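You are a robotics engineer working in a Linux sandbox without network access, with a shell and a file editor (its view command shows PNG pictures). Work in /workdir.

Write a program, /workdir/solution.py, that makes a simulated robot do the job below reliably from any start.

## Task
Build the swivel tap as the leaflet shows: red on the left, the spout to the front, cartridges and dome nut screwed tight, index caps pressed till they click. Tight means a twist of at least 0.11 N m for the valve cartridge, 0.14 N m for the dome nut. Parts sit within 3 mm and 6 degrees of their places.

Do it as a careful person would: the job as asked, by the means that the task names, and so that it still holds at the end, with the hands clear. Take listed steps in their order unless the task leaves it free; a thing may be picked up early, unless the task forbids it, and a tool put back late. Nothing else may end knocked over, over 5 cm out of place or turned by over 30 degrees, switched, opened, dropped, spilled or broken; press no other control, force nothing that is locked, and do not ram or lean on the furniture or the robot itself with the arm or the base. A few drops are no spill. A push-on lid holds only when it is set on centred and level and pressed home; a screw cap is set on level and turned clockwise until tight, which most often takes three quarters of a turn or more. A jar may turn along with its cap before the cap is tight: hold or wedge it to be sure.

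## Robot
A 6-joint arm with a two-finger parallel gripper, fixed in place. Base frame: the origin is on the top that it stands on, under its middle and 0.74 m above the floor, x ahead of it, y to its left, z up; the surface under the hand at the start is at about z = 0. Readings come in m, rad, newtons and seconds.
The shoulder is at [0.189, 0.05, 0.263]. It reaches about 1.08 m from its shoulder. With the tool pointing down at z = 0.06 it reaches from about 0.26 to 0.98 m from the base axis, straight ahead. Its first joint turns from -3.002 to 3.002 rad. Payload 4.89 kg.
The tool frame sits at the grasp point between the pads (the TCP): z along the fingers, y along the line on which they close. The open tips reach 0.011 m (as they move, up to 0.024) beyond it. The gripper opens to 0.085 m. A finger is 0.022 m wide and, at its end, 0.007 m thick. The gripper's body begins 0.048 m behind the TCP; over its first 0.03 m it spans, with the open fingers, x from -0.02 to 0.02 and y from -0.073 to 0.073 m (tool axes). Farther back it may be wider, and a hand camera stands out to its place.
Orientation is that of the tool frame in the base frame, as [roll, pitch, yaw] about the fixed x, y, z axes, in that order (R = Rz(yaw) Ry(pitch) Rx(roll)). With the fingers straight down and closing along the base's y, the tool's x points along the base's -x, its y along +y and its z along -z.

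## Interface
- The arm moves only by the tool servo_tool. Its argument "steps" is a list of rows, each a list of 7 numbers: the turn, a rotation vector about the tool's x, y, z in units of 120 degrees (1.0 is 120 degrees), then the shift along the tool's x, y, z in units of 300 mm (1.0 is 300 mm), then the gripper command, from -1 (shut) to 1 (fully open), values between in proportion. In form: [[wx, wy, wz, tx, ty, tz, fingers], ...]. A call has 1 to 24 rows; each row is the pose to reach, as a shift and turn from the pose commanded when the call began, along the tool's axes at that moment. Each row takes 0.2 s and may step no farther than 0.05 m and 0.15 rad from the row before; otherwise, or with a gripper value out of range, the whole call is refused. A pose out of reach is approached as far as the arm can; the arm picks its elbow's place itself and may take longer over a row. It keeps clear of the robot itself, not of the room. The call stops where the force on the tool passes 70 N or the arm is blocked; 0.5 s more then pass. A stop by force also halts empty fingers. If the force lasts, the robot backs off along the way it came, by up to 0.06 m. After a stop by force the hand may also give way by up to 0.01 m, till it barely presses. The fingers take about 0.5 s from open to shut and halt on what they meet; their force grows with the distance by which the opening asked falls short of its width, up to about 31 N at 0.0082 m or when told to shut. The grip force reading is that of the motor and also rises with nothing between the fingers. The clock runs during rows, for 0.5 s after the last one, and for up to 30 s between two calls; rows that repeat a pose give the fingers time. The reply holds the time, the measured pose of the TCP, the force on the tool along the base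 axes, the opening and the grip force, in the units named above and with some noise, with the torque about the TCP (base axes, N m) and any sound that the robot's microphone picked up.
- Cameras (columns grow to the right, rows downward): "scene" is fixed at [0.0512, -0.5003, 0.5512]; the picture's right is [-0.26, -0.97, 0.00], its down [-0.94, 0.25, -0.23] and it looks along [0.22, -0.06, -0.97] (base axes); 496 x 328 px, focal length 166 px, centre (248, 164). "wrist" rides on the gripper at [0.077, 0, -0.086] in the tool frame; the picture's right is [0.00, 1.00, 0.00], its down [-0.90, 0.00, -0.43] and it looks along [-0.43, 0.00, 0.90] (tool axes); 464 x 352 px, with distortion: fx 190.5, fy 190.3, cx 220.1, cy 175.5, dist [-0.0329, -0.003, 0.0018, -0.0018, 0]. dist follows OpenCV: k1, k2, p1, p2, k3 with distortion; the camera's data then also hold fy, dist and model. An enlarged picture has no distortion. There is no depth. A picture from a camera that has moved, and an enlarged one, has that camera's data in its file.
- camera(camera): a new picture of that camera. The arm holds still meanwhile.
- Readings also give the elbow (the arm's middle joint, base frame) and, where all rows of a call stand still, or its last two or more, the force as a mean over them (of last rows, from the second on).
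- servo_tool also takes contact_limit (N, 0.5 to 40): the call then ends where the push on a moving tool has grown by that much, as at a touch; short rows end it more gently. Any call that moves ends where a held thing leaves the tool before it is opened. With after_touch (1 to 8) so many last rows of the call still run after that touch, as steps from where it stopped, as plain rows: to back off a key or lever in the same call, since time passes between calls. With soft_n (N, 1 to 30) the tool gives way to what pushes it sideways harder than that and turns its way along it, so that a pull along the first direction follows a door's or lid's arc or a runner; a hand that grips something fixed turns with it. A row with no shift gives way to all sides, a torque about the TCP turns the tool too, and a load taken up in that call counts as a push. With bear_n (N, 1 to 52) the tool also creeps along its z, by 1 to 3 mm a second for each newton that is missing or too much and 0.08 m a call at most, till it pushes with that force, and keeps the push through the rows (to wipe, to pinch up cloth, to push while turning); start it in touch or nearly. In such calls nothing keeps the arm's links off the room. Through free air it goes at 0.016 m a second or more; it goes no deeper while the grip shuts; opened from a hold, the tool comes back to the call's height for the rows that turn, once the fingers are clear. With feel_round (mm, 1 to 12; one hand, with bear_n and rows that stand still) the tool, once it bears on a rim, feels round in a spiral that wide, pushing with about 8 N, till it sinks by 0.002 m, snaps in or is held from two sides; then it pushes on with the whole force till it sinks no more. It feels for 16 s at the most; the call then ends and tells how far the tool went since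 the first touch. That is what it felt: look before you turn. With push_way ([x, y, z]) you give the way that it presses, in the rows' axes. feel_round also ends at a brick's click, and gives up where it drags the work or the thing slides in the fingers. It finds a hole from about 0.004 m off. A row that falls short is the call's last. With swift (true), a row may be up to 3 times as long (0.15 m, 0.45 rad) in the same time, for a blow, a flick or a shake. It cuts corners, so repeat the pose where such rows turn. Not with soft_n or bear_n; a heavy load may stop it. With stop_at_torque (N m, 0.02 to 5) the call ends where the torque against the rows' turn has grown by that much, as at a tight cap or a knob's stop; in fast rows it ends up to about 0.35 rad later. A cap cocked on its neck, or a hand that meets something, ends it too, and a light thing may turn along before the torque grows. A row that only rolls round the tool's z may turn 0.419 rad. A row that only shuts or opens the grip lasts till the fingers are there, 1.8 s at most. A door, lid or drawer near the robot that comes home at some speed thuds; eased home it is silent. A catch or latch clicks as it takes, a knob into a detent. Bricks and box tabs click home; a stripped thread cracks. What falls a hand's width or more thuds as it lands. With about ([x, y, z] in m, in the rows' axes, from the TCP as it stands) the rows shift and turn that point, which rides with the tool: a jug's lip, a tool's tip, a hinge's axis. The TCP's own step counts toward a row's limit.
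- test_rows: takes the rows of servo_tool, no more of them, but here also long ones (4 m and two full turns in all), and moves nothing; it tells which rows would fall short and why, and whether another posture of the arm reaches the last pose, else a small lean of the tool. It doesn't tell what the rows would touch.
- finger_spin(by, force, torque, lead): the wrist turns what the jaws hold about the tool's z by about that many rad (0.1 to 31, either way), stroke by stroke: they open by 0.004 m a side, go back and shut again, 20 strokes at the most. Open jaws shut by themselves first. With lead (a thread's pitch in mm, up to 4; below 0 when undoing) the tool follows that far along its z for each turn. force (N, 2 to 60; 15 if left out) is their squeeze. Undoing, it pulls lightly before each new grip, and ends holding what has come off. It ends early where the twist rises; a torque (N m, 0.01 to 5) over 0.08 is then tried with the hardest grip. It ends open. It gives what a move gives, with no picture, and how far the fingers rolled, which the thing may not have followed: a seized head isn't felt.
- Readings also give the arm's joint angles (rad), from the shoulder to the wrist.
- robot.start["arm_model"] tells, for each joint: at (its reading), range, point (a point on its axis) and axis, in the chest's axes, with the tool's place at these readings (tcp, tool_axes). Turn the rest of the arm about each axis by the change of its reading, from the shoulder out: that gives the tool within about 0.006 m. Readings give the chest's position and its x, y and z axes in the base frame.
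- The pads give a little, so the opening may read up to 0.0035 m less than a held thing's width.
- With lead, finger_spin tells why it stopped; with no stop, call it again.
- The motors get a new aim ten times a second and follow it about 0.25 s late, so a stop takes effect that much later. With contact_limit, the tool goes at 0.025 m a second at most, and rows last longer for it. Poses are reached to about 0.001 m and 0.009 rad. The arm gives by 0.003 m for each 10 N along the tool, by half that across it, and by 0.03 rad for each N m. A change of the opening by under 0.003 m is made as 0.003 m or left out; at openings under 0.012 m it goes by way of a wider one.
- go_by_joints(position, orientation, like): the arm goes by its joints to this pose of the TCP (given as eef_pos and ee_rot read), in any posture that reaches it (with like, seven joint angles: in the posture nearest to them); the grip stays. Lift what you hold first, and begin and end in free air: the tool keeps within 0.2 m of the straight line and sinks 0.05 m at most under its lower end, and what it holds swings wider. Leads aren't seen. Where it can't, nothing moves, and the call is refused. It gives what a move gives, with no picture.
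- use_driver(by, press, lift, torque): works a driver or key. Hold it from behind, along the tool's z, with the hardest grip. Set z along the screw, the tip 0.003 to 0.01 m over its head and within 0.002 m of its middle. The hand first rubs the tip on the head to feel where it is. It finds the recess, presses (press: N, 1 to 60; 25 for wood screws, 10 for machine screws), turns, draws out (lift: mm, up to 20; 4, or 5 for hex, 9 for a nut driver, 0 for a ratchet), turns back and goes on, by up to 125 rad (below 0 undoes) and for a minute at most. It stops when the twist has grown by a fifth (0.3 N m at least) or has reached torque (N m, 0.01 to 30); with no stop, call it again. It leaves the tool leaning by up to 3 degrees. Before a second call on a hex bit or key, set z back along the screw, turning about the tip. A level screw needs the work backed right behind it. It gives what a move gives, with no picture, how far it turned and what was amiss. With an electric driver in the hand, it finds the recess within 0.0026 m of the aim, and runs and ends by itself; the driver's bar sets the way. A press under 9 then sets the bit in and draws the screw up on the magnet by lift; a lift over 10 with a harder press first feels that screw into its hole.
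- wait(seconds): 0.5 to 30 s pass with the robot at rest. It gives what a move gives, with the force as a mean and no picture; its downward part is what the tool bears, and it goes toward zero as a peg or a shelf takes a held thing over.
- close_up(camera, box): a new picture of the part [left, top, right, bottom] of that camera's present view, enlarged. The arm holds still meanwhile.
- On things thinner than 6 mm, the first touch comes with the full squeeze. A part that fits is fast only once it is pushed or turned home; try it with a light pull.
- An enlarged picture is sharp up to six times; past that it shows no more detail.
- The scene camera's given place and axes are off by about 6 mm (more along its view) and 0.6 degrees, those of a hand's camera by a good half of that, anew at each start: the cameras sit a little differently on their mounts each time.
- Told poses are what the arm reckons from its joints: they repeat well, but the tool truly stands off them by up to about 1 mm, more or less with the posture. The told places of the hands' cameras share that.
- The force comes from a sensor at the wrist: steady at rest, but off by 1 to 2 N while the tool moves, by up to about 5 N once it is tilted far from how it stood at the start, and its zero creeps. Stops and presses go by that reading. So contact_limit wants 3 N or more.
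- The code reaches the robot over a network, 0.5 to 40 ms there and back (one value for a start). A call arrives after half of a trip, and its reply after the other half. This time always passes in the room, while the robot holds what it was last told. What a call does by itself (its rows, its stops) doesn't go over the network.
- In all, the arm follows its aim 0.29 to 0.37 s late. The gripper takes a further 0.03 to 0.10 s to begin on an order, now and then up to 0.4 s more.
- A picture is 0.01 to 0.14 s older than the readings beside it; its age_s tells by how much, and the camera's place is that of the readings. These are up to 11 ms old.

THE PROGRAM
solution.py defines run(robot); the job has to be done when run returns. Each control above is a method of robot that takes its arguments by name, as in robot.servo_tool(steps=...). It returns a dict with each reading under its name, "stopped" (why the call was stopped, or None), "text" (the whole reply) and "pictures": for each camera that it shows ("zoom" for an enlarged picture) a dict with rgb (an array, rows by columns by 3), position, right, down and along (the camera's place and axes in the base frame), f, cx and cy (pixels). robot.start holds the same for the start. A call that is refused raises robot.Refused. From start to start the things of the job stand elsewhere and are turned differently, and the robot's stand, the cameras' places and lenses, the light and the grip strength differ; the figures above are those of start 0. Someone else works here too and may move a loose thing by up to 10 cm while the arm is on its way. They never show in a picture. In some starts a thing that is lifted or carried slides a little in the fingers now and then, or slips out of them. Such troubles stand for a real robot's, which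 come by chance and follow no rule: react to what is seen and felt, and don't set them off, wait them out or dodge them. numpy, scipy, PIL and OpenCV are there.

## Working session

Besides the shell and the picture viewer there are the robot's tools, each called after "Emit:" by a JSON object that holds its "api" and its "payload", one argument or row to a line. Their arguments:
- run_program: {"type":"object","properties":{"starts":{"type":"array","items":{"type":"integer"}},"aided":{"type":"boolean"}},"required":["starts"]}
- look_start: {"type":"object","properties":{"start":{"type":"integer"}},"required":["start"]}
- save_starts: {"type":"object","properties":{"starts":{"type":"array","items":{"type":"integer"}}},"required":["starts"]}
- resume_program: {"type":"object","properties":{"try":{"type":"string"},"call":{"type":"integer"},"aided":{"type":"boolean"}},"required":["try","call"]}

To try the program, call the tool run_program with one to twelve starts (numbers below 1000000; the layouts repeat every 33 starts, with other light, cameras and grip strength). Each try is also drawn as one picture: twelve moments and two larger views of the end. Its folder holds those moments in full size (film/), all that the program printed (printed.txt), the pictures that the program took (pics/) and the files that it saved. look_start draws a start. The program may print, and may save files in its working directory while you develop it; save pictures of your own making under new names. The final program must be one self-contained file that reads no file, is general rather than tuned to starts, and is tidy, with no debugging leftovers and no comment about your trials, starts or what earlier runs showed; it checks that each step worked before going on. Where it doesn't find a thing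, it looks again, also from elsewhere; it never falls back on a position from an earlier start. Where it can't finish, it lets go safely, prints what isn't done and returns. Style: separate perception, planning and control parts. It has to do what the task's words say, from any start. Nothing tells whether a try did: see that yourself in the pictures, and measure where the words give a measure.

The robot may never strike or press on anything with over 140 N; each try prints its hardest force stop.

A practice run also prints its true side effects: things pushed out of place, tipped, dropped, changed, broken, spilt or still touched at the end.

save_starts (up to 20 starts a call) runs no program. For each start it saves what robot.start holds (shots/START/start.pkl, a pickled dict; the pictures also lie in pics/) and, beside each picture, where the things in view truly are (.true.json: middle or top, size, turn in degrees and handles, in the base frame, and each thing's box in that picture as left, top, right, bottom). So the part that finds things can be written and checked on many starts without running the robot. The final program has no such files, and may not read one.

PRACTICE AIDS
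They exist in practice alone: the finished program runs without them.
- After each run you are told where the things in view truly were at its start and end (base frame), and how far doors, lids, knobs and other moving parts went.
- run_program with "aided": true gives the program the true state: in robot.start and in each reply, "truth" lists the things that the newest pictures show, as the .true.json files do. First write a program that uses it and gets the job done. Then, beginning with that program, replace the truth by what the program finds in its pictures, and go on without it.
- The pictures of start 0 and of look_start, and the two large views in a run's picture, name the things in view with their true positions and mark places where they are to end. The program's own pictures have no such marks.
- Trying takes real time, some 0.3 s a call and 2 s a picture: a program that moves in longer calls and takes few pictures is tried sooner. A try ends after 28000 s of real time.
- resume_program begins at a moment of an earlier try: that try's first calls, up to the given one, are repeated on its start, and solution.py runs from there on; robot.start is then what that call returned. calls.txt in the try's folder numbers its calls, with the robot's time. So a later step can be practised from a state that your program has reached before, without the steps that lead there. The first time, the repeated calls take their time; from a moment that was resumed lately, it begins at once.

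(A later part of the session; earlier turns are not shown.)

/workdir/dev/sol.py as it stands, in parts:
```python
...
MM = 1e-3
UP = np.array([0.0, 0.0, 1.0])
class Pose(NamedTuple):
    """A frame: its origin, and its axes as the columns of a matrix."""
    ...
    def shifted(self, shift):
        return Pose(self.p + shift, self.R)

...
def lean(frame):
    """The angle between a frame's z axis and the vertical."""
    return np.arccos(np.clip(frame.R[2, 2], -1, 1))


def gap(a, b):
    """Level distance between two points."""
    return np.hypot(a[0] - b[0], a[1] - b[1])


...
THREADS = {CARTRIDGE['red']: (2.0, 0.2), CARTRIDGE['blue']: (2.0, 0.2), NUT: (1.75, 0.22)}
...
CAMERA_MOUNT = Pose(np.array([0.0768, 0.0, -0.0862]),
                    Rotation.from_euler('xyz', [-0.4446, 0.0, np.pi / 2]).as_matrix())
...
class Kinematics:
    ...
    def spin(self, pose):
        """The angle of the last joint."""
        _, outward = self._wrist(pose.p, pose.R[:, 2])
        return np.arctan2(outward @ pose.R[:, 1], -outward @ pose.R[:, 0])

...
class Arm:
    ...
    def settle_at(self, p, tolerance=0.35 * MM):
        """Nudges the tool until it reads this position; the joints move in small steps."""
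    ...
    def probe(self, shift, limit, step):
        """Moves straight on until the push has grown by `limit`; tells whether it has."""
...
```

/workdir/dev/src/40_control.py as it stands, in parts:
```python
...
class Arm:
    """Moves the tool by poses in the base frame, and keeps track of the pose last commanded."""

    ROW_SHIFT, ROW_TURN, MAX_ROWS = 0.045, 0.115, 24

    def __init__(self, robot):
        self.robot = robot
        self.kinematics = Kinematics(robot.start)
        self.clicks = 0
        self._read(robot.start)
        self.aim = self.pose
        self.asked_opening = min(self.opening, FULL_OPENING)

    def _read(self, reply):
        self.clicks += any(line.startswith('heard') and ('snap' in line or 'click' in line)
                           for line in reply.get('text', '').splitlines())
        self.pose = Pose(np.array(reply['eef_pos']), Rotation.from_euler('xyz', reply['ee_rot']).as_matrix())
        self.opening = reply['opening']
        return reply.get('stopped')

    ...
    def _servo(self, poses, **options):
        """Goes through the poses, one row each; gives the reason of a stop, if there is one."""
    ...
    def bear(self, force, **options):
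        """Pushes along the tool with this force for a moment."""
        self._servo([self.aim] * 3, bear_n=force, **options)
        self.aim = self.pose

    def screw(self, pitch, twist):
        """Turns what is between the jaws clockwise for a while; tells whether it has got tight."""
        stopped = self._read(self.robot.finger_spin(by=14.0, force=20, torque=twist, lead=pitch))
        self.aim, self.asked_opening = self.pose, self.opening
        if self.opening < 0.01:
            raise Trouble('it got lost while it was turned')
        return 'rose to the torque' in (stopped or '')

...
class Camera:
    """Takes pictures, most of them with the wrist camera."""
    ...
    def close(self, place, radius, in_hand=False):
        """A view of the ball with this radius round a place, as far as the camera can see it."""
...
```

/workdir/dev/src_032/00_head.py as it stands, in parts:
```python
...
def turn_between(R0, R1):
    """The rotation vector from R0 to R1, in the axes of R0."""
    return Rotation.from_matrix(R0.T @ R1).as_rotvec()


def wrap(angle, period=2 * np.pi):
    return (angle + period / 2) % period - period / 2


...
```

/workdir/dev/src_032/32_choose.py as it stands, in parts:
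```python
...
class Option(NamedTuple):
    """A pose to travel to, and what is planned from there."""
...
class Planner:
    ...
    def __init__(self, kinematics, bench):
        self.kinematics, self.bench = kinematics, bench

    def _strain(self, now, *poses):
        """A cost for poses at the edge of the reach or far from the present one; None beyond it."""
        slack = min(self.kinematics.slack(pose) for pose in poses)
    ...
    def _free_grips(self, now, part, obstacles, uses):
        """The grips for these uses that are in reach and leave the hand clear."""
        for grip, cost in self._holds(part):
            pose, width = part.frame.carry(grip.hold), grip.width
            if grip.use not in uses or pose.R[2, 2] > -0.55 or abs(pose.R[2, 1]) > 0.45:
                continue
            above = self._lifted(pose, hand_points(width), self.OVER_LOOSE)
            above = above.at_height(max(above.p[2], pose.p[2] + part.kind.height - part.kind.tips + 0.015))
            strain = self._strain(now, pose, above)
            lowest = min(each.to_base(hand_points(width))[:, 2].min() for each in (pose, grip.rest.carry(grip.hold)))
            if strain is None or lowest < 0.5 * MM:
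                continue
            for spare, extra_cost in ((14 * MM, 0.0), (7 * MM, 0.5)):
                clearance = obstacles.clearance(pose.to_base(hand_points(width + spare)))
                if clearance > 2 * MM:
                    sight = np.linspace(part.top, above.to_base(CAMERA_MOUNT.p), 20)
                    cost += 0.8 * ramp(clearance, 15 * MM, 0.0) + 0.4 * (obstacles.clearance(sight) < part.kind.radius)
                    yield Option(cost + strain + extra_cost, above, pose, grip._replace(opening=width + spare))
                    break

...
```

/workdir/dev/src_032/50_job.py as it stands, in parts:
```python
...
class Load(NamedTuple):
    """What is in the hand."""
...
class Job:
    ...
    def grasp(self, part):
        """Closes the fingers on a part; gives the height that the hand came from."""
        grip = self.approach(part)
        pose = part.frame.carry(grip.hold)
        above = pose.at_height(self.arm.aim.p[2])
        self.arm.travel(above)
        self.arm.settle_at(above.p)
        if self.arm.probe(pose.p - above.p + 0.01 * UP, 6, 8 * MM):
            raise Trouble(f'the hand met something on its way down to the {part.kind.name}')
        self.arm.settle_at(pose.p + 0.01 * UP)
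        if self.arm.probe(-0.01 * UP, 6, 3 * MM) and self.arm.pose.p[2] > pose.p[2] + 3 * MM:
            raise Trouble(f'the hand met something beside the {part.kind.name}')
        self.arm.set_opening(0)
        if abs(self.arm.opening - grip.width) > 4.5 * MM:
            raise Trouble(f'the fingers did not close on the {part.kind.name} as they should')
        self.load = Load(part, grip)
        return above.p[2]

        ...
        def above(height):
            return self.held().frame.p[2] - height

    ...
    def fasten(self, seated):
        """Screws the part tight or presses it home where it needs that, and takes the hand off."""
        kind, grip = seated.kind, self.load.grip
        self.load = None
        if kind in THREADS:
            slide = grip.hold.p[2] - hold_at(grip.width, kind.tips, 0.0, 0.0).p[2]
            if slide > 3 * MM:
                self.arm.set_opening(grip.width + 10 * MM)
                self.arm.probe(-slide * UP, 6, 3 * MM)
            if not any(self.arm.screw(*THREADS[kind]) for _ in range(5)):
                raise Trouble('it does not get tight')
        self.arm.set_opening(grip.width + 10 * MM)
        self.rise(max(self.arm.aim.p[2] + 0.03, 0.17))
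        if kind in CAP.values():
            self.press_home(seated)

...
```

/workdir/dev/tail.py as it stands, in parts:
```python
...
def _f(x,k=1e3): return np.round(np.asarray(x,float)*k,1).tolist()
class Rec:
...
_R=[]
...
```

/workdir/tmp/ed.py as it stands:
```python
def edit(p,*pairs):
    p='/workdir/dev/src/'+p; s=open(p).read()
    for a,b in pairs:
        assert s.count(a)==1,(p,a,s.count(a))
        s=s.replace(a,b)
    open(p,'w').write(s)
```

```bash
cd /workdir/tmp; python3 - <<'EOF'
from ed import edit
edit('40_control.py',
('''    ROW_SHIFT, ROW_TURN, MAX_ROWS = 0.045, 0.115, 24
''','''    ROW_SHIFT, ROW_TURN, MAX_ROWS = 0.045, 0.115, 24
    GIVE = 0.3 * MM    # along the tool, for each newton
'''),
('''        self.opening = reply['opening']
''','''        self.opening, self.push = reply['opening'], reply['force'][2]
'''),
('''        """Pushes along the tool with this force for a moment."""
        self._servo([self.aim] * 3, bear_n=force, **options)
        self.aim = self.pose
''','''        """Pushes down with this force for a moment, and eases off till it barely touches."""
        self._servo([self.aim] * 4, bear_n=force, **options)
        self.aim = self.pose.shifted(-self.GIVE * max(self.push - 1, 0) * UP)
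        self._servo([self.pose])
'''))
edit('50_job.py',
('''        if kind in THREADS:
            slide''','''        if kind in THREADS:
            self.arm.bear(6)    # a touch may be felt before the threads meet
            slide'''))
EOF
cd ../dev; cat > exp_spin.py <<'EOF'


def run(robot):
    robot=Rec(robot); _R[:]=[robot]; arm=Arm(robot); cam=Camera.__new__(Camera); cam.robot=robot; cam.arm=arm; cam.mount=CAMERA_MOUNT
    cam.lens=dict(rgb=np.zeros((352,464,3)),f=190.5,cx=220.1,cy=175.5); arm.asked_opening=0
    def snap(tag):
        cam.close(arm.pose.p+0.0*UP,0.045,True); T=[(u['centre'],u['yaw'],u['tilt']) for u in robot.truth if 'cartr' in u['name'] and gap(u['centre'],arm.pose.p)<0.1]
        print(tag,_f(arm.pose.p),arm.push,round(np.degrees(lean(Pose(0,-arm.pose.R))),2),round(np.degrees(arm.kinematics.spin(arm.pose))),_f(arm.opening),T)
    arm.bear(6); print(_f(arm.pose.p),arm.push)
    for _ in range(3):
        t=arm.screw(2.0,0.2); snap('spin')
        if t: break
EOF
cat trace.py exp_spin.py > tail.py; ./build.sh tail.py
```

```text
2315 ../solution.py
```

Emit:
{"api": "resume_program", "payload": {
  "try": "032_start78",
  "call": 179,
  "aided": true
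}}

```text
start 78: the program ran to its end; ended at 359 s after 6 calls; force stops 0; side effects: none; picture: runs/040_start78/film.png
truly, at the start (base frame, m): base ring middle [0.417, -0.117, 0.005], turned -117.0 degrees; valve shroud middle [0.596, -0.031, 0.015], turned -20.0 degrees; fluted handle middle [0.777, -0.375, 0.012], turned 135.0 degrees; base ring middle [0.844, -0.172, 0.005], turned -105.0 degrees; valve shroud middle [0.515, -0.427, 0.015], turned -125.0 degrees; fluted handle middle [0.369, -0.237, 0.012], turned -90.0 degrees; swivel spout middle [0.157, -0.369, 0.048], turned -155.0 degrees; valve cartridge middle [0.263, -0.418, 0.041], turned -175.0 degrees; index cap middle [0.549, -0.345, 0.006], turned -99.0 degrees; valve cartridge middle [0.318, -0.413, 0.041], turned -175.0 degrees; index cap middle [0.395, -0.322, 0.006], turned 163.0 degrees; dome nut middle [0.281, -0.256, 0.01], turned 137.0 degrees
truly, at the end (base frame, m): base ring middle [0.417, -0.117, 0.005], turned -117.0 degrees; valve shroud middle [0.596, -0.031, 0.015], turned -20.0 degrees; fluted handle middle [0.777, -0.375, 0.012], turned 135.0 degrees; base ring middle [0.844, -0.172, 0.005], turned -105.0 degrees; valve shroud middle [0.515, -0.427, 0.015], turned -125.0 degrees; fluted handle middle [0.369, -0.237, 0.012], turned -90.0 degrees; bearing ring middle [0.719, -0.224, 0.005], turned -164.0 degrees; swivel spout middle [0.157, -0.369, 0.048], turned -155.0 degrees; valve cartridge middle [0.626, -0.218, 0.097], turned 105.0 degrees; index cap middle [0.549, -0.345, 0.006], turned -99.0 degrees; valve cartridge middle [0.318, -0.413, 0.041], turned -175.0 degrees; index cap middle [0.395, -0.322, 0.006], turned 163.0 degrees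; dome nut middle [0.281, -0.256, 0.01], turned 137.0 degrees; leaflet middle [0.55, -0.596, 0.133], turned -180.0 degrees; peg stand middle [0.243, -0.42, 0.027], turned -175.0 degrees
[627.0, -218.6, 106.9] 2.5
spin [626.1, -217.9, 103.4] -0.5 0.63 78 32.9 [([0.626, -0.218, 0.099], 38.0, 0)]
spin [626.3, -217.5, 101.9] -0.9 1.14 12 33.1 [([0.626, -0.218, 0.097], 105.0, 0)]
```

Emit:
{"api": "resume_program", "payload": {
  "try": "026_start6",
  "call": 187,
  "aided": true
}}

```text
start 6: the program ran to its end; ended at 369 s after 6 calls; force stops 0; side effects: none; picture: runs/041_start6/film.png
truly, at the start (base frame, m): base ring middle [0.455, 0.268, 0.005], turned -31.0 degrees; valve shroud middle [0.639, 0.164, 0.015], turned -127.0 degrees; fluted handle middle [0.45, 0.369, 0.012], turned 53.0 degrees; base ring middle [0.795, 0.317, 0.005], turned -8.0 degrees; valve shroud middle [0.394, 0.089, 0.015], turned 53.0 degrees; fluted handle middle [0.56, 0.381, 0.012], turned -39.0 degrees; bearing ring middle [0.841, 0.48, 0.005], turned 165.0 degrees; swivel spout middle [0.354, -0.085, 0.048], turned -109.0 degrees; valve cartridge middle [0.464, -0.044, 0.041], turned -130.0 degrees; index cap middle [0.591, 0.086, 0.006], turned -160.0 degrees; valve cartridge middle [0.499, -0.002, 0.041], turned -130.0 degrees; index cap middle [0.652, 0.077, 0.006], turned -120.0 degrees; dome nut middle [0.385, 0.012, 0.01], turned -113.0 degrees; peg stand middle [0.451, -0.059, 0.027], turned -130.0 degrees; masking tape roll middle [0.451, -0.409, 0.012], turned -135.0 degrees
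truly, at the end (base frame, m): base ring middle [0.455, 0.268, 0.005], turned -31.0 degrees; valve shroud middle [0.639, 0.164, 0.015], turned -127.0 degrees; fluted handle middle [0.45, 0.369, 0.012], turned 53.0 degrees; base ring middle [0.795, 0.317, 0.005], turned -8.0 degrees; valve shroud middle [0.394, 0.089, 0.015], turned 53.0 degrees; fluted handle middle [0.56, 0.381, 0.012], turned -39.0 degrees; bearing ring middle [0.841, 0.48, 0.005], turned 165.0 degrees; swivel spout middle [0.354, -0.085, 0.048], turned -109.0 degrees; valve cartridge middle [0.597, 0.288, 0.097], turned 91.0 degrees; index cap middle [0.591, 0.086, 0.006], turned -160.0 degrees; index cap middle [0.652, 0.077, 0.006], turned -120.0 degrees; dome nut middle [0.385, 0.012, 0.01], turned -113.0 degrees; leaflet middle [0.854, 0.066, 0.133], turned -131.0 degrees; peg stand middle [0.451, -0.059, 0.027], turned -130.0 degrees
[597.0, 288.0, 106.7] 2.6
spin [597.0, 288.3, 102.3] 0.4 0.62 83 33.3 [([0.597, 0.288, 0.099], 23.0, 0)]
spin [596.6, 288.4, 101.1] -0.3 0.98 16 33.3 [([0.597, 0.288, 0.097], 91.0, 0)]
```

```bash
cd /workdir; diff -r dev/src dev/src_032; ls runs | tail -4; grep -v '^      #\|^        <\|^ *go #\|look_closely #' runs/032_start73/log.txt | sed 's/^ *//' | cut -c1-210 | sed -n '/fallen/,$p' | head -50
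```

```text
diff -r dev/src/40_control.py dev/src_032/40_control.py
13d12
<     GIVE = 0.3 * MM    # along the tool, for each newton
27c26
<         self.opening, self.push = reply['opening'], reply['force'][2]
---
>         self.opening = reply['opening']
118,121c117,119
<         """Pushes down with this force for a moment, and eases off till it barely touches."""
<         self._servo([self.aim] * 4, bear_n=force, **options)
<         self.aim = self.pose.shifted(-self.GIVE * max(self.push - 1, 0) * UP)
<         self._servo([self.pose])
---
>         """Pushes along the tool with this force for a moment."""
>         self._servo([self.aim] * 3, bear_n=force, **options)
>         self.aim = self.pose
diff -r dev/src/50_job.py dev/src_032/50_job.py
426d425
<             self.arm.bear(6)    # a touch may be felt before the threads meet
038_start78
039_start6
040_start78
041_start6
seek_fallen blue cartridge  
look_from_sides <blue cartridge [433.0, -226.3, 17.2] lean 99.0 yaw 174.0 s 0.50> 
fallen 3 guess <blue cartridge [433.0, -226.3, 17.2] lean 99.0 yaw 174.0 s 0.50> -> <blue cartridge [432.0, -225.8, 17.6] lean 101.3 yaw 173.3 s 0.78> centre [436.0, -191.7, 10.8] [([0.435, -0.191, 0.01], 168.0
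make_room <blue cartridge [524.8, -168.3, 62.0] lean 0.0 yaw 90.2 s 1.00>
fetch blue cartridge
pick <blue cartridge [432.0, -225.8, 17.6] lean 101.3 yaw 173.3 s 0.78>
grasp <blue cartridge [432.0, -225.8, 17.6] lean 101.3 yaw 173.3 s 0.78>
look_from_sides <blue cartridge [432.0, -225.8, 17.6] lean 101.3 yaw 173.3 s 0.78> 
fallen 3 guess <blue cartridge [432.0, -225.8, 17.6] lean 101.3 yaw 173.3 s 0.78> -> <blue cartridge [432.0, -226.1, 14.9] lean 95.7 yaw 173.3 s 0.76> centre [436.0, -191.5, 11.4] [([0.435, -0.191, 0.01], 168.0
!! grasp the hand met something beside the blue cartridge
!! pick the hand met something beside the blue cartridge
!! fetch the hand met something beside the blue cartridge
recover <blue cartridge [524.8, -168.3, 62.0] lean 0.0 yaw 90.2 s 1.00>
let_go
survey 
seek_fallen blue cartridge  
look_from_sides <blue cartridge [433.0, -226.3, 17.2] lean 99.0 yaw 174.0 s 0.48> 
fallen 3 guess <blue cartridge [433.0, -226.3, 17.2] lean 99.0 yaw 174.0 s 0.48> -> <blue cartridge [431.8, -225.8, 17.9] lean 101.8 yaw 173.3 s 0.79> centre [435.8, -191.8, 10.7] [([0.435, -0.191, 0.01], 168.0
make_room <blue cartridge [524.8, -168.3, 62.0] lean 0.0 yaw 90.2 s 1.00>
fetch blue cartridge
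pick <blue cartridge [431.8, -225.8, 17.9] lean 101.8 yaw 173.3 s 0.79>
grasp <blue cartridge [431.8, -225.8, 17.9] lean 101.8 yaw 173.3 s 0.79>
look_from_sides <blue cartridge [431.8, -225.8, 17.9] lean 101.8 yaw 173.3 s 0.79> 
fallen 3 guess <blue cartridge [431.8, -225.8, 17.9] lean 101.8 yaw 173.3 s 0.79> -> <blue cartridge [432.2, -225.5, 18.2] lean 102.8 yaw 173.5 s 0.78> centre [436.0, -191.6, 10.5] [([0.435, -0.191, 0.01], 168.
!! grasp the hand met something beside the blue cartridge
!! pick the hand met something beside the blue cartridge
!! fetch the hand met something beside the blue cartridge
recover <blue cartridge [524.8, -168.3, 62.0] lean 0.0 yaw 90.2 s 1.00>
let_go
survey 
seek_fallen blue cartridge  
look_from_sides <blue cartridge [433.0, -226.3, 17.2] lean 99.0 yaw 174.0 s 0.47> 
fallen 3 guess <blue cartridge [433.0, -226.3, 17.2] lean 99.0 yaw 174.0 s 0.47> -> <blue cartridge [432.0, -225.8, 18.0] lean 102.1 yaw 173.3 s 0.79> centre [436.0, -191.8, 10.7] [([0.435, -0.191, 0.01], 168.0
make_room <blue cartridge [524.8, -168.3, 62.0] lean 0.0 yaw 90.2 s 1.00>
fetch blue cartridge
pick <blue cartridge [432.0, -225.8, 18.0] lean 102.1 yaw 173.3 s 0.79>
grasp <blue cartridge [432.0, -225.8, 18.0] lean 102.1 yaw 173.3 s 0.79>
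look_from_sides <blue cartridge [432.0, -225.8, 18.0] lean 102.1 yaw 173.3 s 0.79> 
fallen 3 guess <blue cartridge [432.0, -225.8, 18.0] lean 102.1 yaw 173.3 s 0.79> -> <blue cartridge [431.8, -225.6, 18.2] lean 102.6 yaw 173.2 s 0.78> centre [435.9, -191.7, 10.5] [([0.435, -0.191, 0.01], 168.
!! grasp the hand met something beside the blue cartridge
!! pick the hand met something beside the blue cartridge
!! fetch the hand met something beside the blue cartridge
recover <blue cartridge [524.8, -168.3, 62.0] lean 0.0 yaw 90.2 s 1.00>
let_go
survey 
seek_fallen blue cartridge  
look_from_sides <blue cartridge [430.5, -226.3, 17.2] lean 99.0 yaw 174.0 s 0.50> 
fallen 3 guess <blue cartridge [430.5, -226.3, 17.2] lean 99.0 yaw 174.0 s 0.50> -> <blue cartridge [431.8, -225.6, 18.1] lean 102.5 yaw 173.2 s 0.79> centre [435.8, -191.7, 10.5] [([0.435, -0.191, 0.01], 168.0
make_room <blue cartridge [524.8, -168.3, 62.0] lean 0.0 yaw 90.2 s 1.00>
fetch blue cartridge
```

```bash
cd /workdir/tmp; python3 - <<'EOF'
from ed import edit
edit('32_choose.py',
('''        self.kinematics, self.bench = kinematics, bench

''','''        self.kinematics, self.bench = kinematics, bench
        self.fruitless = []    # poses of the tool at which a grip has failed

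'''),
('''                    yield Option(cost + strain + extra_cost, above''','''                    cost += sum(alike(pose, other, 0.012, 0.3) for other in self.fruitless) ** 2
                    yield Option(cost + strain + extra_cost, above'''))
edit('00_head.py',
('''def wrap(angle''','''def alike(a, b, distance, angle):
    """Whether two poses differ by less than this."""
    return np.linalg.norm(a.p - b.p) < distance and np.linalg.norm(turn_between(a.R, b.R)) < angle


def wrap(angle'''))
edit('50_job.py',
('''        self.arm.settle_at(above.p)
        if self.arm.probe(pose.p - above.p''','''        self.arm.settle_at(above.p)
        self.planner.fruitless.append(pose)
        if self.arm.probe(pose.p - above.p'''),
('''        self.load = Load(part, grip)
        return above.p[2]''','''        self.planner.fruitless.pop()
        self.load = Load(part, grip)
        return above.p[2]'''))
EOF
cd ..; cat dev/src/20_view.py dev/src/22_rims.py
```

```text
# ======================================================================================
# Perception
# ======================================================================================

def ramp(value, low, high):
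    """0 at low, 1 at high, level beyond both."""
    return np.clip((value - low) / (high - low), 0.0, 1.0)


def tints(rgb):
    """How red (against green) and how yellow (against blue) colours are, whatever the light."""
    total = rgb.sum(-1) + 20.0
    return (rgb[..., 0] - rgb[..., 1]) / total, (rgb[..., 1] - rgb[..., 2]) / total


def likeness(rgb, colour):
    """From 0 to 1, how much colours look like red or blue plastic, or like brass."""
    red, yellow = tints(rgb)
    if colour == 'red':
        return ramp(red - 1.5 * np.maximum(yellow, 0), 0.06, 0.2)
    if colour == 'blue':
        return ramp(-yellow - red, 0.04, 0.18)
    return ramp(yellow, 0.14, 0.22)


class View:
    """A picture and the camera that took it."""

    def __init__(self, picture, mount=CAMERA_MOUNT, hand=None):
        self.rgb = np.asarray(picture['rgb'], np.float32)
        self.focal = np.array([picture['f'], picture.get('fy', picture['f'])])
        self.centre = np.array([picture['cx'], picture['cy']])
        self.distortion = picture.get('dist')
        axes = np.stack([picture['right'], picture['down'], picture['along']], 1)
        axes = Rotation.from_matrix(axes).as_matrix() @ CAMERA_MOUNT.R.T
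        self.tool = Pose(np.array(picture['position']) - axes @ CAMERA_MOUNT.p, axes)
        self.set_mount(mount)
        self.clear = np.ones(self.rgb.shape[:2], np.float32)
        self.covers = []    # (radius, top) of what stands on the axis of the part that is looked at
        if hand is not None:
            self._blank(hand)

    def set_mount(self, mount):
        self.camera = Pose(self.tool.to_base(mount.p), self.tool.R @ mount.R)

    def _blank(self, blocks):
        """Marks what the hand's own blocks (corners in the tool frame) hide."""
        for corners in blocks:
            pixels = self.project(self.tool.to_base(corners), bend=False)
            if np.isfinite(pixels).all():
                cv2.fillConvexPoly(self.clear, cv2.convexHull(pixels.astype(np.int32)), 0.0)
        margin = 2 * int(0.015 * self.focal[0]) + 1
        self.clear = cv2.erode(self.clear, np.ones((margin, margin), np.uint8))

    def project(self, points, bend=True):
        """Pixels of points; not a number for those behind the camera."""
        local = self.camera.to_local(points)
        depth = np.where(local[..., 2] > 0.01, local[..., 2], np.nan)
        x, y = local[..., 0] / depth, local[..., 1] / depth
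        if bend and self.distortion is not None:
            k1, k2, p1, p2, k3 = self.distortion
            r2 = np.minimum(x * x + y * y, 4.0)
            scale = 1 + r2 * (k1 + r2 * (k2 + r2 * k3))
            x, y = (x * scale + 2 * p1 * x * y + p2 * (r2 + 2 * x * x),
                    y * scale + p1 * (r2 + 2 * y * y) + 2 * p2 * x * y)
        return np.stack([x, y], -1) * self.focal + self.centre

    def sample(self, points, image=None):
        """Values of the picture (or of an image like it) at points; not a number where unseen."""
        image = self.rgb if image is None else image
        pixels = np.clip(np.nan_to_num(self.project(points), nan=-9.0) - 0.5, -9, 9999).astype(np.float32)
        count = pixels.size // 2
        sheet = np.resize(pixels, (count // 256 + 1, 256, 2))
        values = cv2.remap(image, sheet, None, cv2.INTER_LINEAR).astype(np.float32)
        values[cv2.remap(self.clear, sheet, None, cv2.INTER_LINEAR) < 0.999] = np.nan
        return values.reshape(-1, *image.shape[2:])[:count].reshape(pixels.shape[:-1] + image.shape[2:])


class Grid:
    """Square cells over a patch of a frame's xy plane."""

    def __init__(self, frame, half, cell):
        self.frame, self.cell = frame, cell
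        self.middle = np.round(np.array([half[1], half[0]]) / cell).astype(int)
        rows, columns = np.indices(2 * self.middle + 1)
        self.floor = self.place(rows, columns)

    def place(self, row, column):
        x, y = (column - self.middle[1]) * self.cell, (row - self.middle[0]) * self.cell
        return self.frame.to_base(np.stack([x, y, np.zeros_like(x)], -1))

    def index(self, points):
        local = self.frame.to_local(points)
        return local[..., 1] / self.cell + self.middle[0], local[..., 0] / self.cell + self.middle[1]

    def level(self, z):
        return self.floor + z * self.frame.R[:, 2]


def mean_seen(values, otherwise=0.0):
    """The mean over the last axis, with what is unseen counted as `otherwise`."""
    return np.where(np.isnan(values), otherwise, values).mean(-1)


# ---- the body ------------------------------------------------------------------------

def find_body(view):
    """The frame of the body in a view, and how well it matches, from 0 to 1.

    The body is a dark deck under a bright bar with three brass fittings. The front is told by
    the coloured dots, as far as they show.
    """
    light = view.rgb.mean(-1)
    brass = likeness(view.rgb, 'brass')
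    red, yellow = tints(view.rgb)
    grey = ramp(red + yellow, 0.13, 0.07)
    dark = ramp(light / np.median(light), 0.75, 0.5)
    outline = [(x, y) for x in np.linspace(-0.115, 0.115, 7) for y in (-0.047, 0.047)]
    outline += [(x, y) for x in (-0.12, 0.12) for y in (-0.02, 0.02)]
    around = [(x, y) for x in (-0.1, 0.0, 0.1) for y in (-0.12, 0.12)] + [(-0.2, 0), (0.2, 0)]
    cues = [
        (dark, [(x, y, DECK_TOP) for x, y in outline]),
        (grey * (1 - dark), [(x, y, BAR_TOP) for x in (-0.04, 0.04) for y in (-0.012, 0.012)]),
        (brass, [(STATION['red'], 0, SOCKET_TOP) + 0.012 * way for way in circle(6)]),
        (brass, [(STATION['blue'], 0, SOCKET_TOP) + 0.012 * way for way in circle(6)]),
        (brass, [(0, 0, z) for z in np.linspace(0.07, 0.11, 4)]),
        (1 - dark, [(x, y, 0.0) for x, y in around]),
    ]
    grid = Grid(level_frame((0, 0)), (1.1, 1.1), 4 * MM)
    post = np.nan_to_num(view.sample(grid.level(0.09), brass))
    seeds = grid.floor[post > 0.25]
    if len(seeds) == 0:
        return None, 0.0
    seeds = seeds[::len(seeds) // 1500 + 1]
    best = (0.0, None)
    for angle in np.arange(0, np.pi, np.radians(3)):
        R = turn(angle * UP)
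        fits = [mean_seen(view.sample(seeds[:, None] + np.array(points) @ R.T, image), 0.2)
                for image, points in cues]
        match = np.exp(np.mean(np.log(np.array(fits) + 0.1), 0)) - 0.1
        if match.max() > best[0]:
            best = (match.max(), level_frame(seeds[match.argmax()], angle))
    match, body = best
    if body is None:
        return None, 0.0
    turned = level_frame(body.p, bearing(-body.R[:, 0]))
    return max(body, turned, key=lambda frame: dots_shown(view, frame)), match


def dot_place(body, colour):
    return body.to_base([STATION[colour], -DOT_FRONT, DECK_TOP])


def dots_shown(view, body):
    """How plainly the red and the blue dot show where this body frame has them, from 0 to 1."""
    patch = np.concatenate([circle(8) * r for r in (2 * MM, 5 * MM)])
    return np.mean([mean_seen(likeness(view.sample(dot_place(body, colour) + patch), colour))
                    for colour in COLOURS])


# ---- circles -------------------------------------------------------------------------

def edge_channels(rgb):
    """Brightness and two tints, scaled so that a step of 0.1 is a plain edge in any of them."""
    red, yellow = tints(rgb)
    return np.stack([0.5 * np.log(rgb.mean(-1) + 15.0), 1.5 * red, 1.5 * yellow], -1)


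def ring_offsets(radius, cell):
    """Offsets from the middle of a square kernel that holds a circle, as complex numbers."""
    span = np.arange(-int(radius / cell) - 2, int(radius / cell) + 3) * cell
    return span[None, :] + 1j * span[:, None]


def correlate(image, kernel):
    return cv2.filter2D(image.astype(np.float32), -1, kernel.astype(np.float32), borderType=cv2.BORDER_CONSTANT)


class Plan:
    """A view redrawn as seen from straight above, true to scale at one height."""

    def __init__(self, view, grid, z):
        self.cell = grid.cell
        rgb = view.sample(grid.level(z))
        seen = np.isfinite(rgb[..., 0]).astype(np.float32)
        self.seen = cv2.erode(seen, np.ones((7, 7), np.uint8))
        self.rgb = np.nan_to_num(rgb)
        smooth = cv2.GaussianBlur(edge_channels(self.rgb), (0, 0), 0.9)
        along_y, along_x = np.gradient(smooth, axis=(0, 1))
        doubled = ((along_x + 1j * along_y) ** 2).sum(-1)
        self.edges = doubled / (np.abs(doubled) + 0.012 ** 2) * self.seen

    def rim(self, radius):
        """For each cell, how much of a circle of this radius shows round it, up to 1."""
        offsets = ring_offsets(radius, self.cell)
        weight = np.exp(-0.5 * ((np.abs(offsets) - radius) / (0.6 * self.cell)) ** 2)
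        kernel = weight / weight.sum() * np.exp(2j * np.angle(offsets))
        return correlate(self.edges.real, kernel.real) + correlate(self.edges.imag, kernel.imag)

    def band(self, image, inner, outer):
        """For each cell, the mean of an image over a ring-shaped band round it."""
        distance = np.abs(ring_offsets(outer, self.cell))
        kernel = (distance >= inner) & (distance <= outer)
        return correlate(image * self.seen, kernel / kernel.sum())


def even_contrast(profiles):
    """Like edge_channels for rows of colours, but so that blur leaves an edge in its place."""
    light = (profiles + 15.0) ** 1.4
    red, green, blue = np.moveaxis(0.36 * light / light.mean((1, 2), keepdims=True), -1, 0)
    return np.stack([(red + green + blue) / 3, red - green, green - blue], -1)


def open_ways(eye, covers, radius, height):
    """The ways from the axis in which no higher cylinder (radius, height) hides a rim from the eye."""
    ways = circle(64)
    for other_radius, other_height in covers:
        if other_height > height:
            places = ways * radius + height * UP
            shares = np.linspace(0.1, 1, 10)[:, None, None] * (other_height - height) / (eye[2] - height)
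            crossings = places + (eye - places) * shares
            ways = ways[np.hypot(crossings[..., 0], crossings[..., 1]).min(0) > other_radius + 0.2 * MM]
    return ways


def trace_rims(view, frame, rims, window):
    """The edges that lie nearest to a part's rims, as rows of (place, radius, height); the number
    of places where edges are due; and the share of those that is in view."""
    steps = np.linspace(-2 * window, 2 * window, 41)
    covers = [*rims, *((radius, top - frame.p[2]) for radius, top in view.covers)]
    found, seen = [], []
    for radius, height in rims:
        ways = open_ways(frame.to_local(view.camera.p), covers, radius, height)
        if len(ways) == 0:
            continue
        places = frame.to_base(ways[:, None] * (radius + steps)[:, None] + height * UP)
        profiles = view.sample(places)
        visible = np.isfinite(profiles).all((1, 2))
        slope = ndimage.gaussian_filter1d(even_contrast(np.nan_to_num(profiles)), 2.5, axis=1, order=1, mode='nearest')
        strength = np.linalg.norm(slope, axis=-1) * 2.5 * np.sqrt(2 * np.pi)
        inner = strength[:, 1:-1]
        peaks = (inner > strength[:, :-2]) & (inner >= strength[:, 2:]) & (inner > 0.025)
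        merit = peaks * np.sqrt(inner) * np.exp(-0.5 * (steps[1:-1] / window) ** 2)
        for row in np.flatnonzero(visible & (merit.max(1) > 0)):
            k = merit[row].argmax() + 1
            before, peak, after = strength[row, k - 1:k + 2]
            fraction = 0.5 * (before - after) / (before - 2 * peak + after)
            place = places[row, k] + fraction * (places[row, k + 1] - places[row, k])
            found.append([*place, radius, height])
        seen.extend(visible)
    return np.array(found).reshape(-1, 5), len(seen), np.mean(seen or [0])


def rim_errors(view, frame, edges):
    """How far traced edges lie outside the rims of a part with this frame."""
    eye = frame.to_local(view.camera.p)
    rays = frame.to_local(edges[:, :3]) - eye
    hits = eye + rays * ((edges[:, 4] - eye[2]) / rays[:, 2])[:, None]
    return np.hypot(hits[:, 0], hits[:, 1]) - edges[:, 3]


def fit_rims(views, frame_of, spread, rims, windows=(1.5 * MM, 0.8 * MM, 0.6 * MM)):
    """Fits a part's rims to the edges in some views.

    frame_of turns the unknowns into the part's frame; they start at zero and are expected to stay
    within about `spread`. Gives the frame and the share of the rims that lies on edges.
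    """
    spread = np.asarray(spread, float)
    unknowns = np.zeros(len(spread))
    for window in windows:
        traced = [(view, *trace_rims(view, frame_of(unknowns), rims, window)) for view in views]
        traced = [(view, edges, due * max(seen, 0.7)) for view, edges, due, seen in traced if seen >= 0.4]
        if sum(len(edges) for _, edges, _ in traced) < 16:
            return frame_of(unknowns), 0.0

        def misses(x):
            frame = frame_of(x)
            return np.concatenate([rim_errors(view, frame, edges) for view, edges, _ in traced]) / window

        def errors(x):
            miss = misses(x)
            return np.concatenate([0.6 * np.sign(miss) * np.sqrt(np.log1p((miss / 0.3) ** 2)), x / spread])

        unknowns = least_squares(errors, unknowns, x_scale=spread).x
    on_edge = np.exp(-(misses(unknowns) / 0.85) ** 2).sum()
    return frame_of(unknowns), on_edge / sum(due for _, _, due in traced)


def slid(frame):
    """The frames that differ from this one by a shift across its z axis."""
    return lambda x: Pose(frame.to_base(point(x, 0)), frame.R)


def slid_and_tipped(frame, height):
    """The frames that differ from this one by any shift, and by a tilt about a point of its axis."""
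    def frame_of(x):
        R = frame.R @ turn(point(x[3:], 0))
        return Pose(frame.to_base(x[:3] + height * UP) - height * R[:, 2], R)

    return frame_of


def search_rims(view, frame, rims, search):
    """The frame within `search` across the z axis of this one where the rims fit, and how well."""
    grid = Grid(frame, np.full(2, search + rims[0][0] + 4 * MM), 0.6 * MM)
    plans = {height: Plan(view, grid, height) for height in {h for _, h in rims}}
    response = sum(plans[height].rim(radius) for radius, height in rims)
    response[np.linalg.norm(grid.floor - frame.p, axis=-1) > search] = -np.inf
    start = Pose(grid.floor.reshape(-1, 3)[response.argmax()], frame.R)
    return fit_rims([view], slid(start), (3 * MM, 3 * MM), rims)


def locate(view, part, search, shifts=(0.0,)):
    """A part as a close view shows it, near where it is expected.

    It is taken to have the expected height and tilt unless plainly different ones fit better;
    those are sought from each of the shifts along its axis. Height shows by size, so it is less
    sure for a small part.
    """
    rims = part.kind.rims
    best = Part(part.kind, *search_rims(view, part.frame, rims, search))
    to_beat = max(best.score + 0.04, 0.65)
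    for shift in shifts:
        start, _ = search_rims(view, part.frame.shifted(shift * part.frame.R[:, 2]), rims, search)
        frame, fit = fit_rims([view], slid_and_tipped(start, rims[0][1]), (3 * MM,) * 3 + (0.1, 0.1), rims,
                              (2.5 * MM, 1.5 * MM, 0.8 * MM, 0.6 * MM))
        change = part.frame.inverse().carry(frame)
        if fit > to_beat and (abs(change.p[2]) > (5 * MM) ** 2 / rims[0][0] or lean(change) > np.radians(1.5)):
            best, to_beat = Part(part.kind, frame, fit), fit
    return best


def locate_on_end(view, part):
    """A squat part that stands near this place: on its foot, or on its head if the rims of its foot show."""
    kind = part.kind
    frame = level_frame(part.middle).at_height(STAND_TOP if part.surface()[:, 2].min() > 12 * MM else 0.0)
    upright = Part(kind, *search_rims(view, frame, kind.rims, 8 * MM))
    if kind.foot_rims:
        turned = Part(kind, *search_rims(view, frame, [(radius, kind.height) for radius in kind.foot_rims], 8 * MM))
        if turned.score > max(0.45, upright.score - 0.1):
            return turned.turned_over()
    return upright


def locate_held(view, part):
    """A part as it shows between the fingers: it may have slid along the pads or tipped between them."""
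    rims, pivot, axes = part.kind.held_rims, part.top, view.tool.R

    def pinched(slide):
        def frame_of(x):
            R = turn(x[3] * axes[:, 1])
            return Pose(pivot + axes @ (x[:3] + slide) + R @ (part.frame.p - pivot), R @ part.frame.R)

        return frame_of

    best = Part(part.kind, part.frame, 0.0)
    for along, across in product((0, 3, 6, 10, 14), (0, 3, -3)):
        frame, fit = fit_rims([view], pinched(np.array([across, 0, along]) * MM), (2 * MM, 0.5 * MM, 2 * MM, 0.03),
                              rims, (2 * MM, 1.2 * MM, 0.8 * MM, 0.6 * MM))
        if fit > best.score + 0.03:
            best = Part(part.kind, frame, fit)
        if best.score > 0.88:
            break
    return best


# ---- the camera's mount --------------------------------------------------------------

BODY_MARKS = ([((STATION[colour], -DOT_FRONT, DECK_TOP), [(DOT_RADIUS, 0.0)]) for colour in COLOURS]
              + [((STATION[colour], 0.0, SOCKET_TOP), [(r, 0.0) for r in SOCKET_RIMS]) for colour in COLOURS]
              + [((0.0, 0.0, STUD_TOP), [(STUD_RIM, 0.0)])])


def sight_marks(view, body, search):
    """The marks of the bare body that a view shows, as (view, place on the body, pixel)."""
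    sightings = []
    for mark, rims in BODY_MARKS:
        frame, fit = search_rims(view, Pose(body.to_base(mark), body.R), rims, min(search, 1.5 * rims[0][0]))
        if fit > 0.5:
            sightings.append((view, np.array(mark), view.project(frame.p)))
    return sightings


def solve_mount(sightings, body):
    """The camera's true mount and the body's frame that explain the sightings best, and the
    typical error that is left."""
    spread = np.array([4 * MM] * 3 + [0.008] * 3 + [0.02, 0.02, 0.1])

    def unpack(x):
        mount = Pose(CAMERA_MOUNT.p + x[:3], turn(x[3:6]) @ CAMERA_MOUNT.R)
        return mount, level_frame(body.p[:2] + x[6:8], bearing(body.R[:, 0]) + x[8])

    def misses(x):
        mount, frame = unpack(x)
        result = []
        for view, mark, pixel in sightings:
            view.set_mount(mount)
            place = frame.to_base(mark)
            result.append((view.project(place) - pixel) / view.focal * np.linalg.norm(place - view.camera.p))
        return np.array(result)

    def errors(x):
        return np.concatenate([misses(x).ravel() / (0.25 * MM), x / spread])

    x = least_squares(errors, np.zeros(9), loss='soft_l1', x_scale=spread).x
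    x = least_squares(errors, x, loss='cauchy', x_scale=spread).x
    return (*unpack(x), np.median(np.linalg.norm(misses(x), axis=1)))
```

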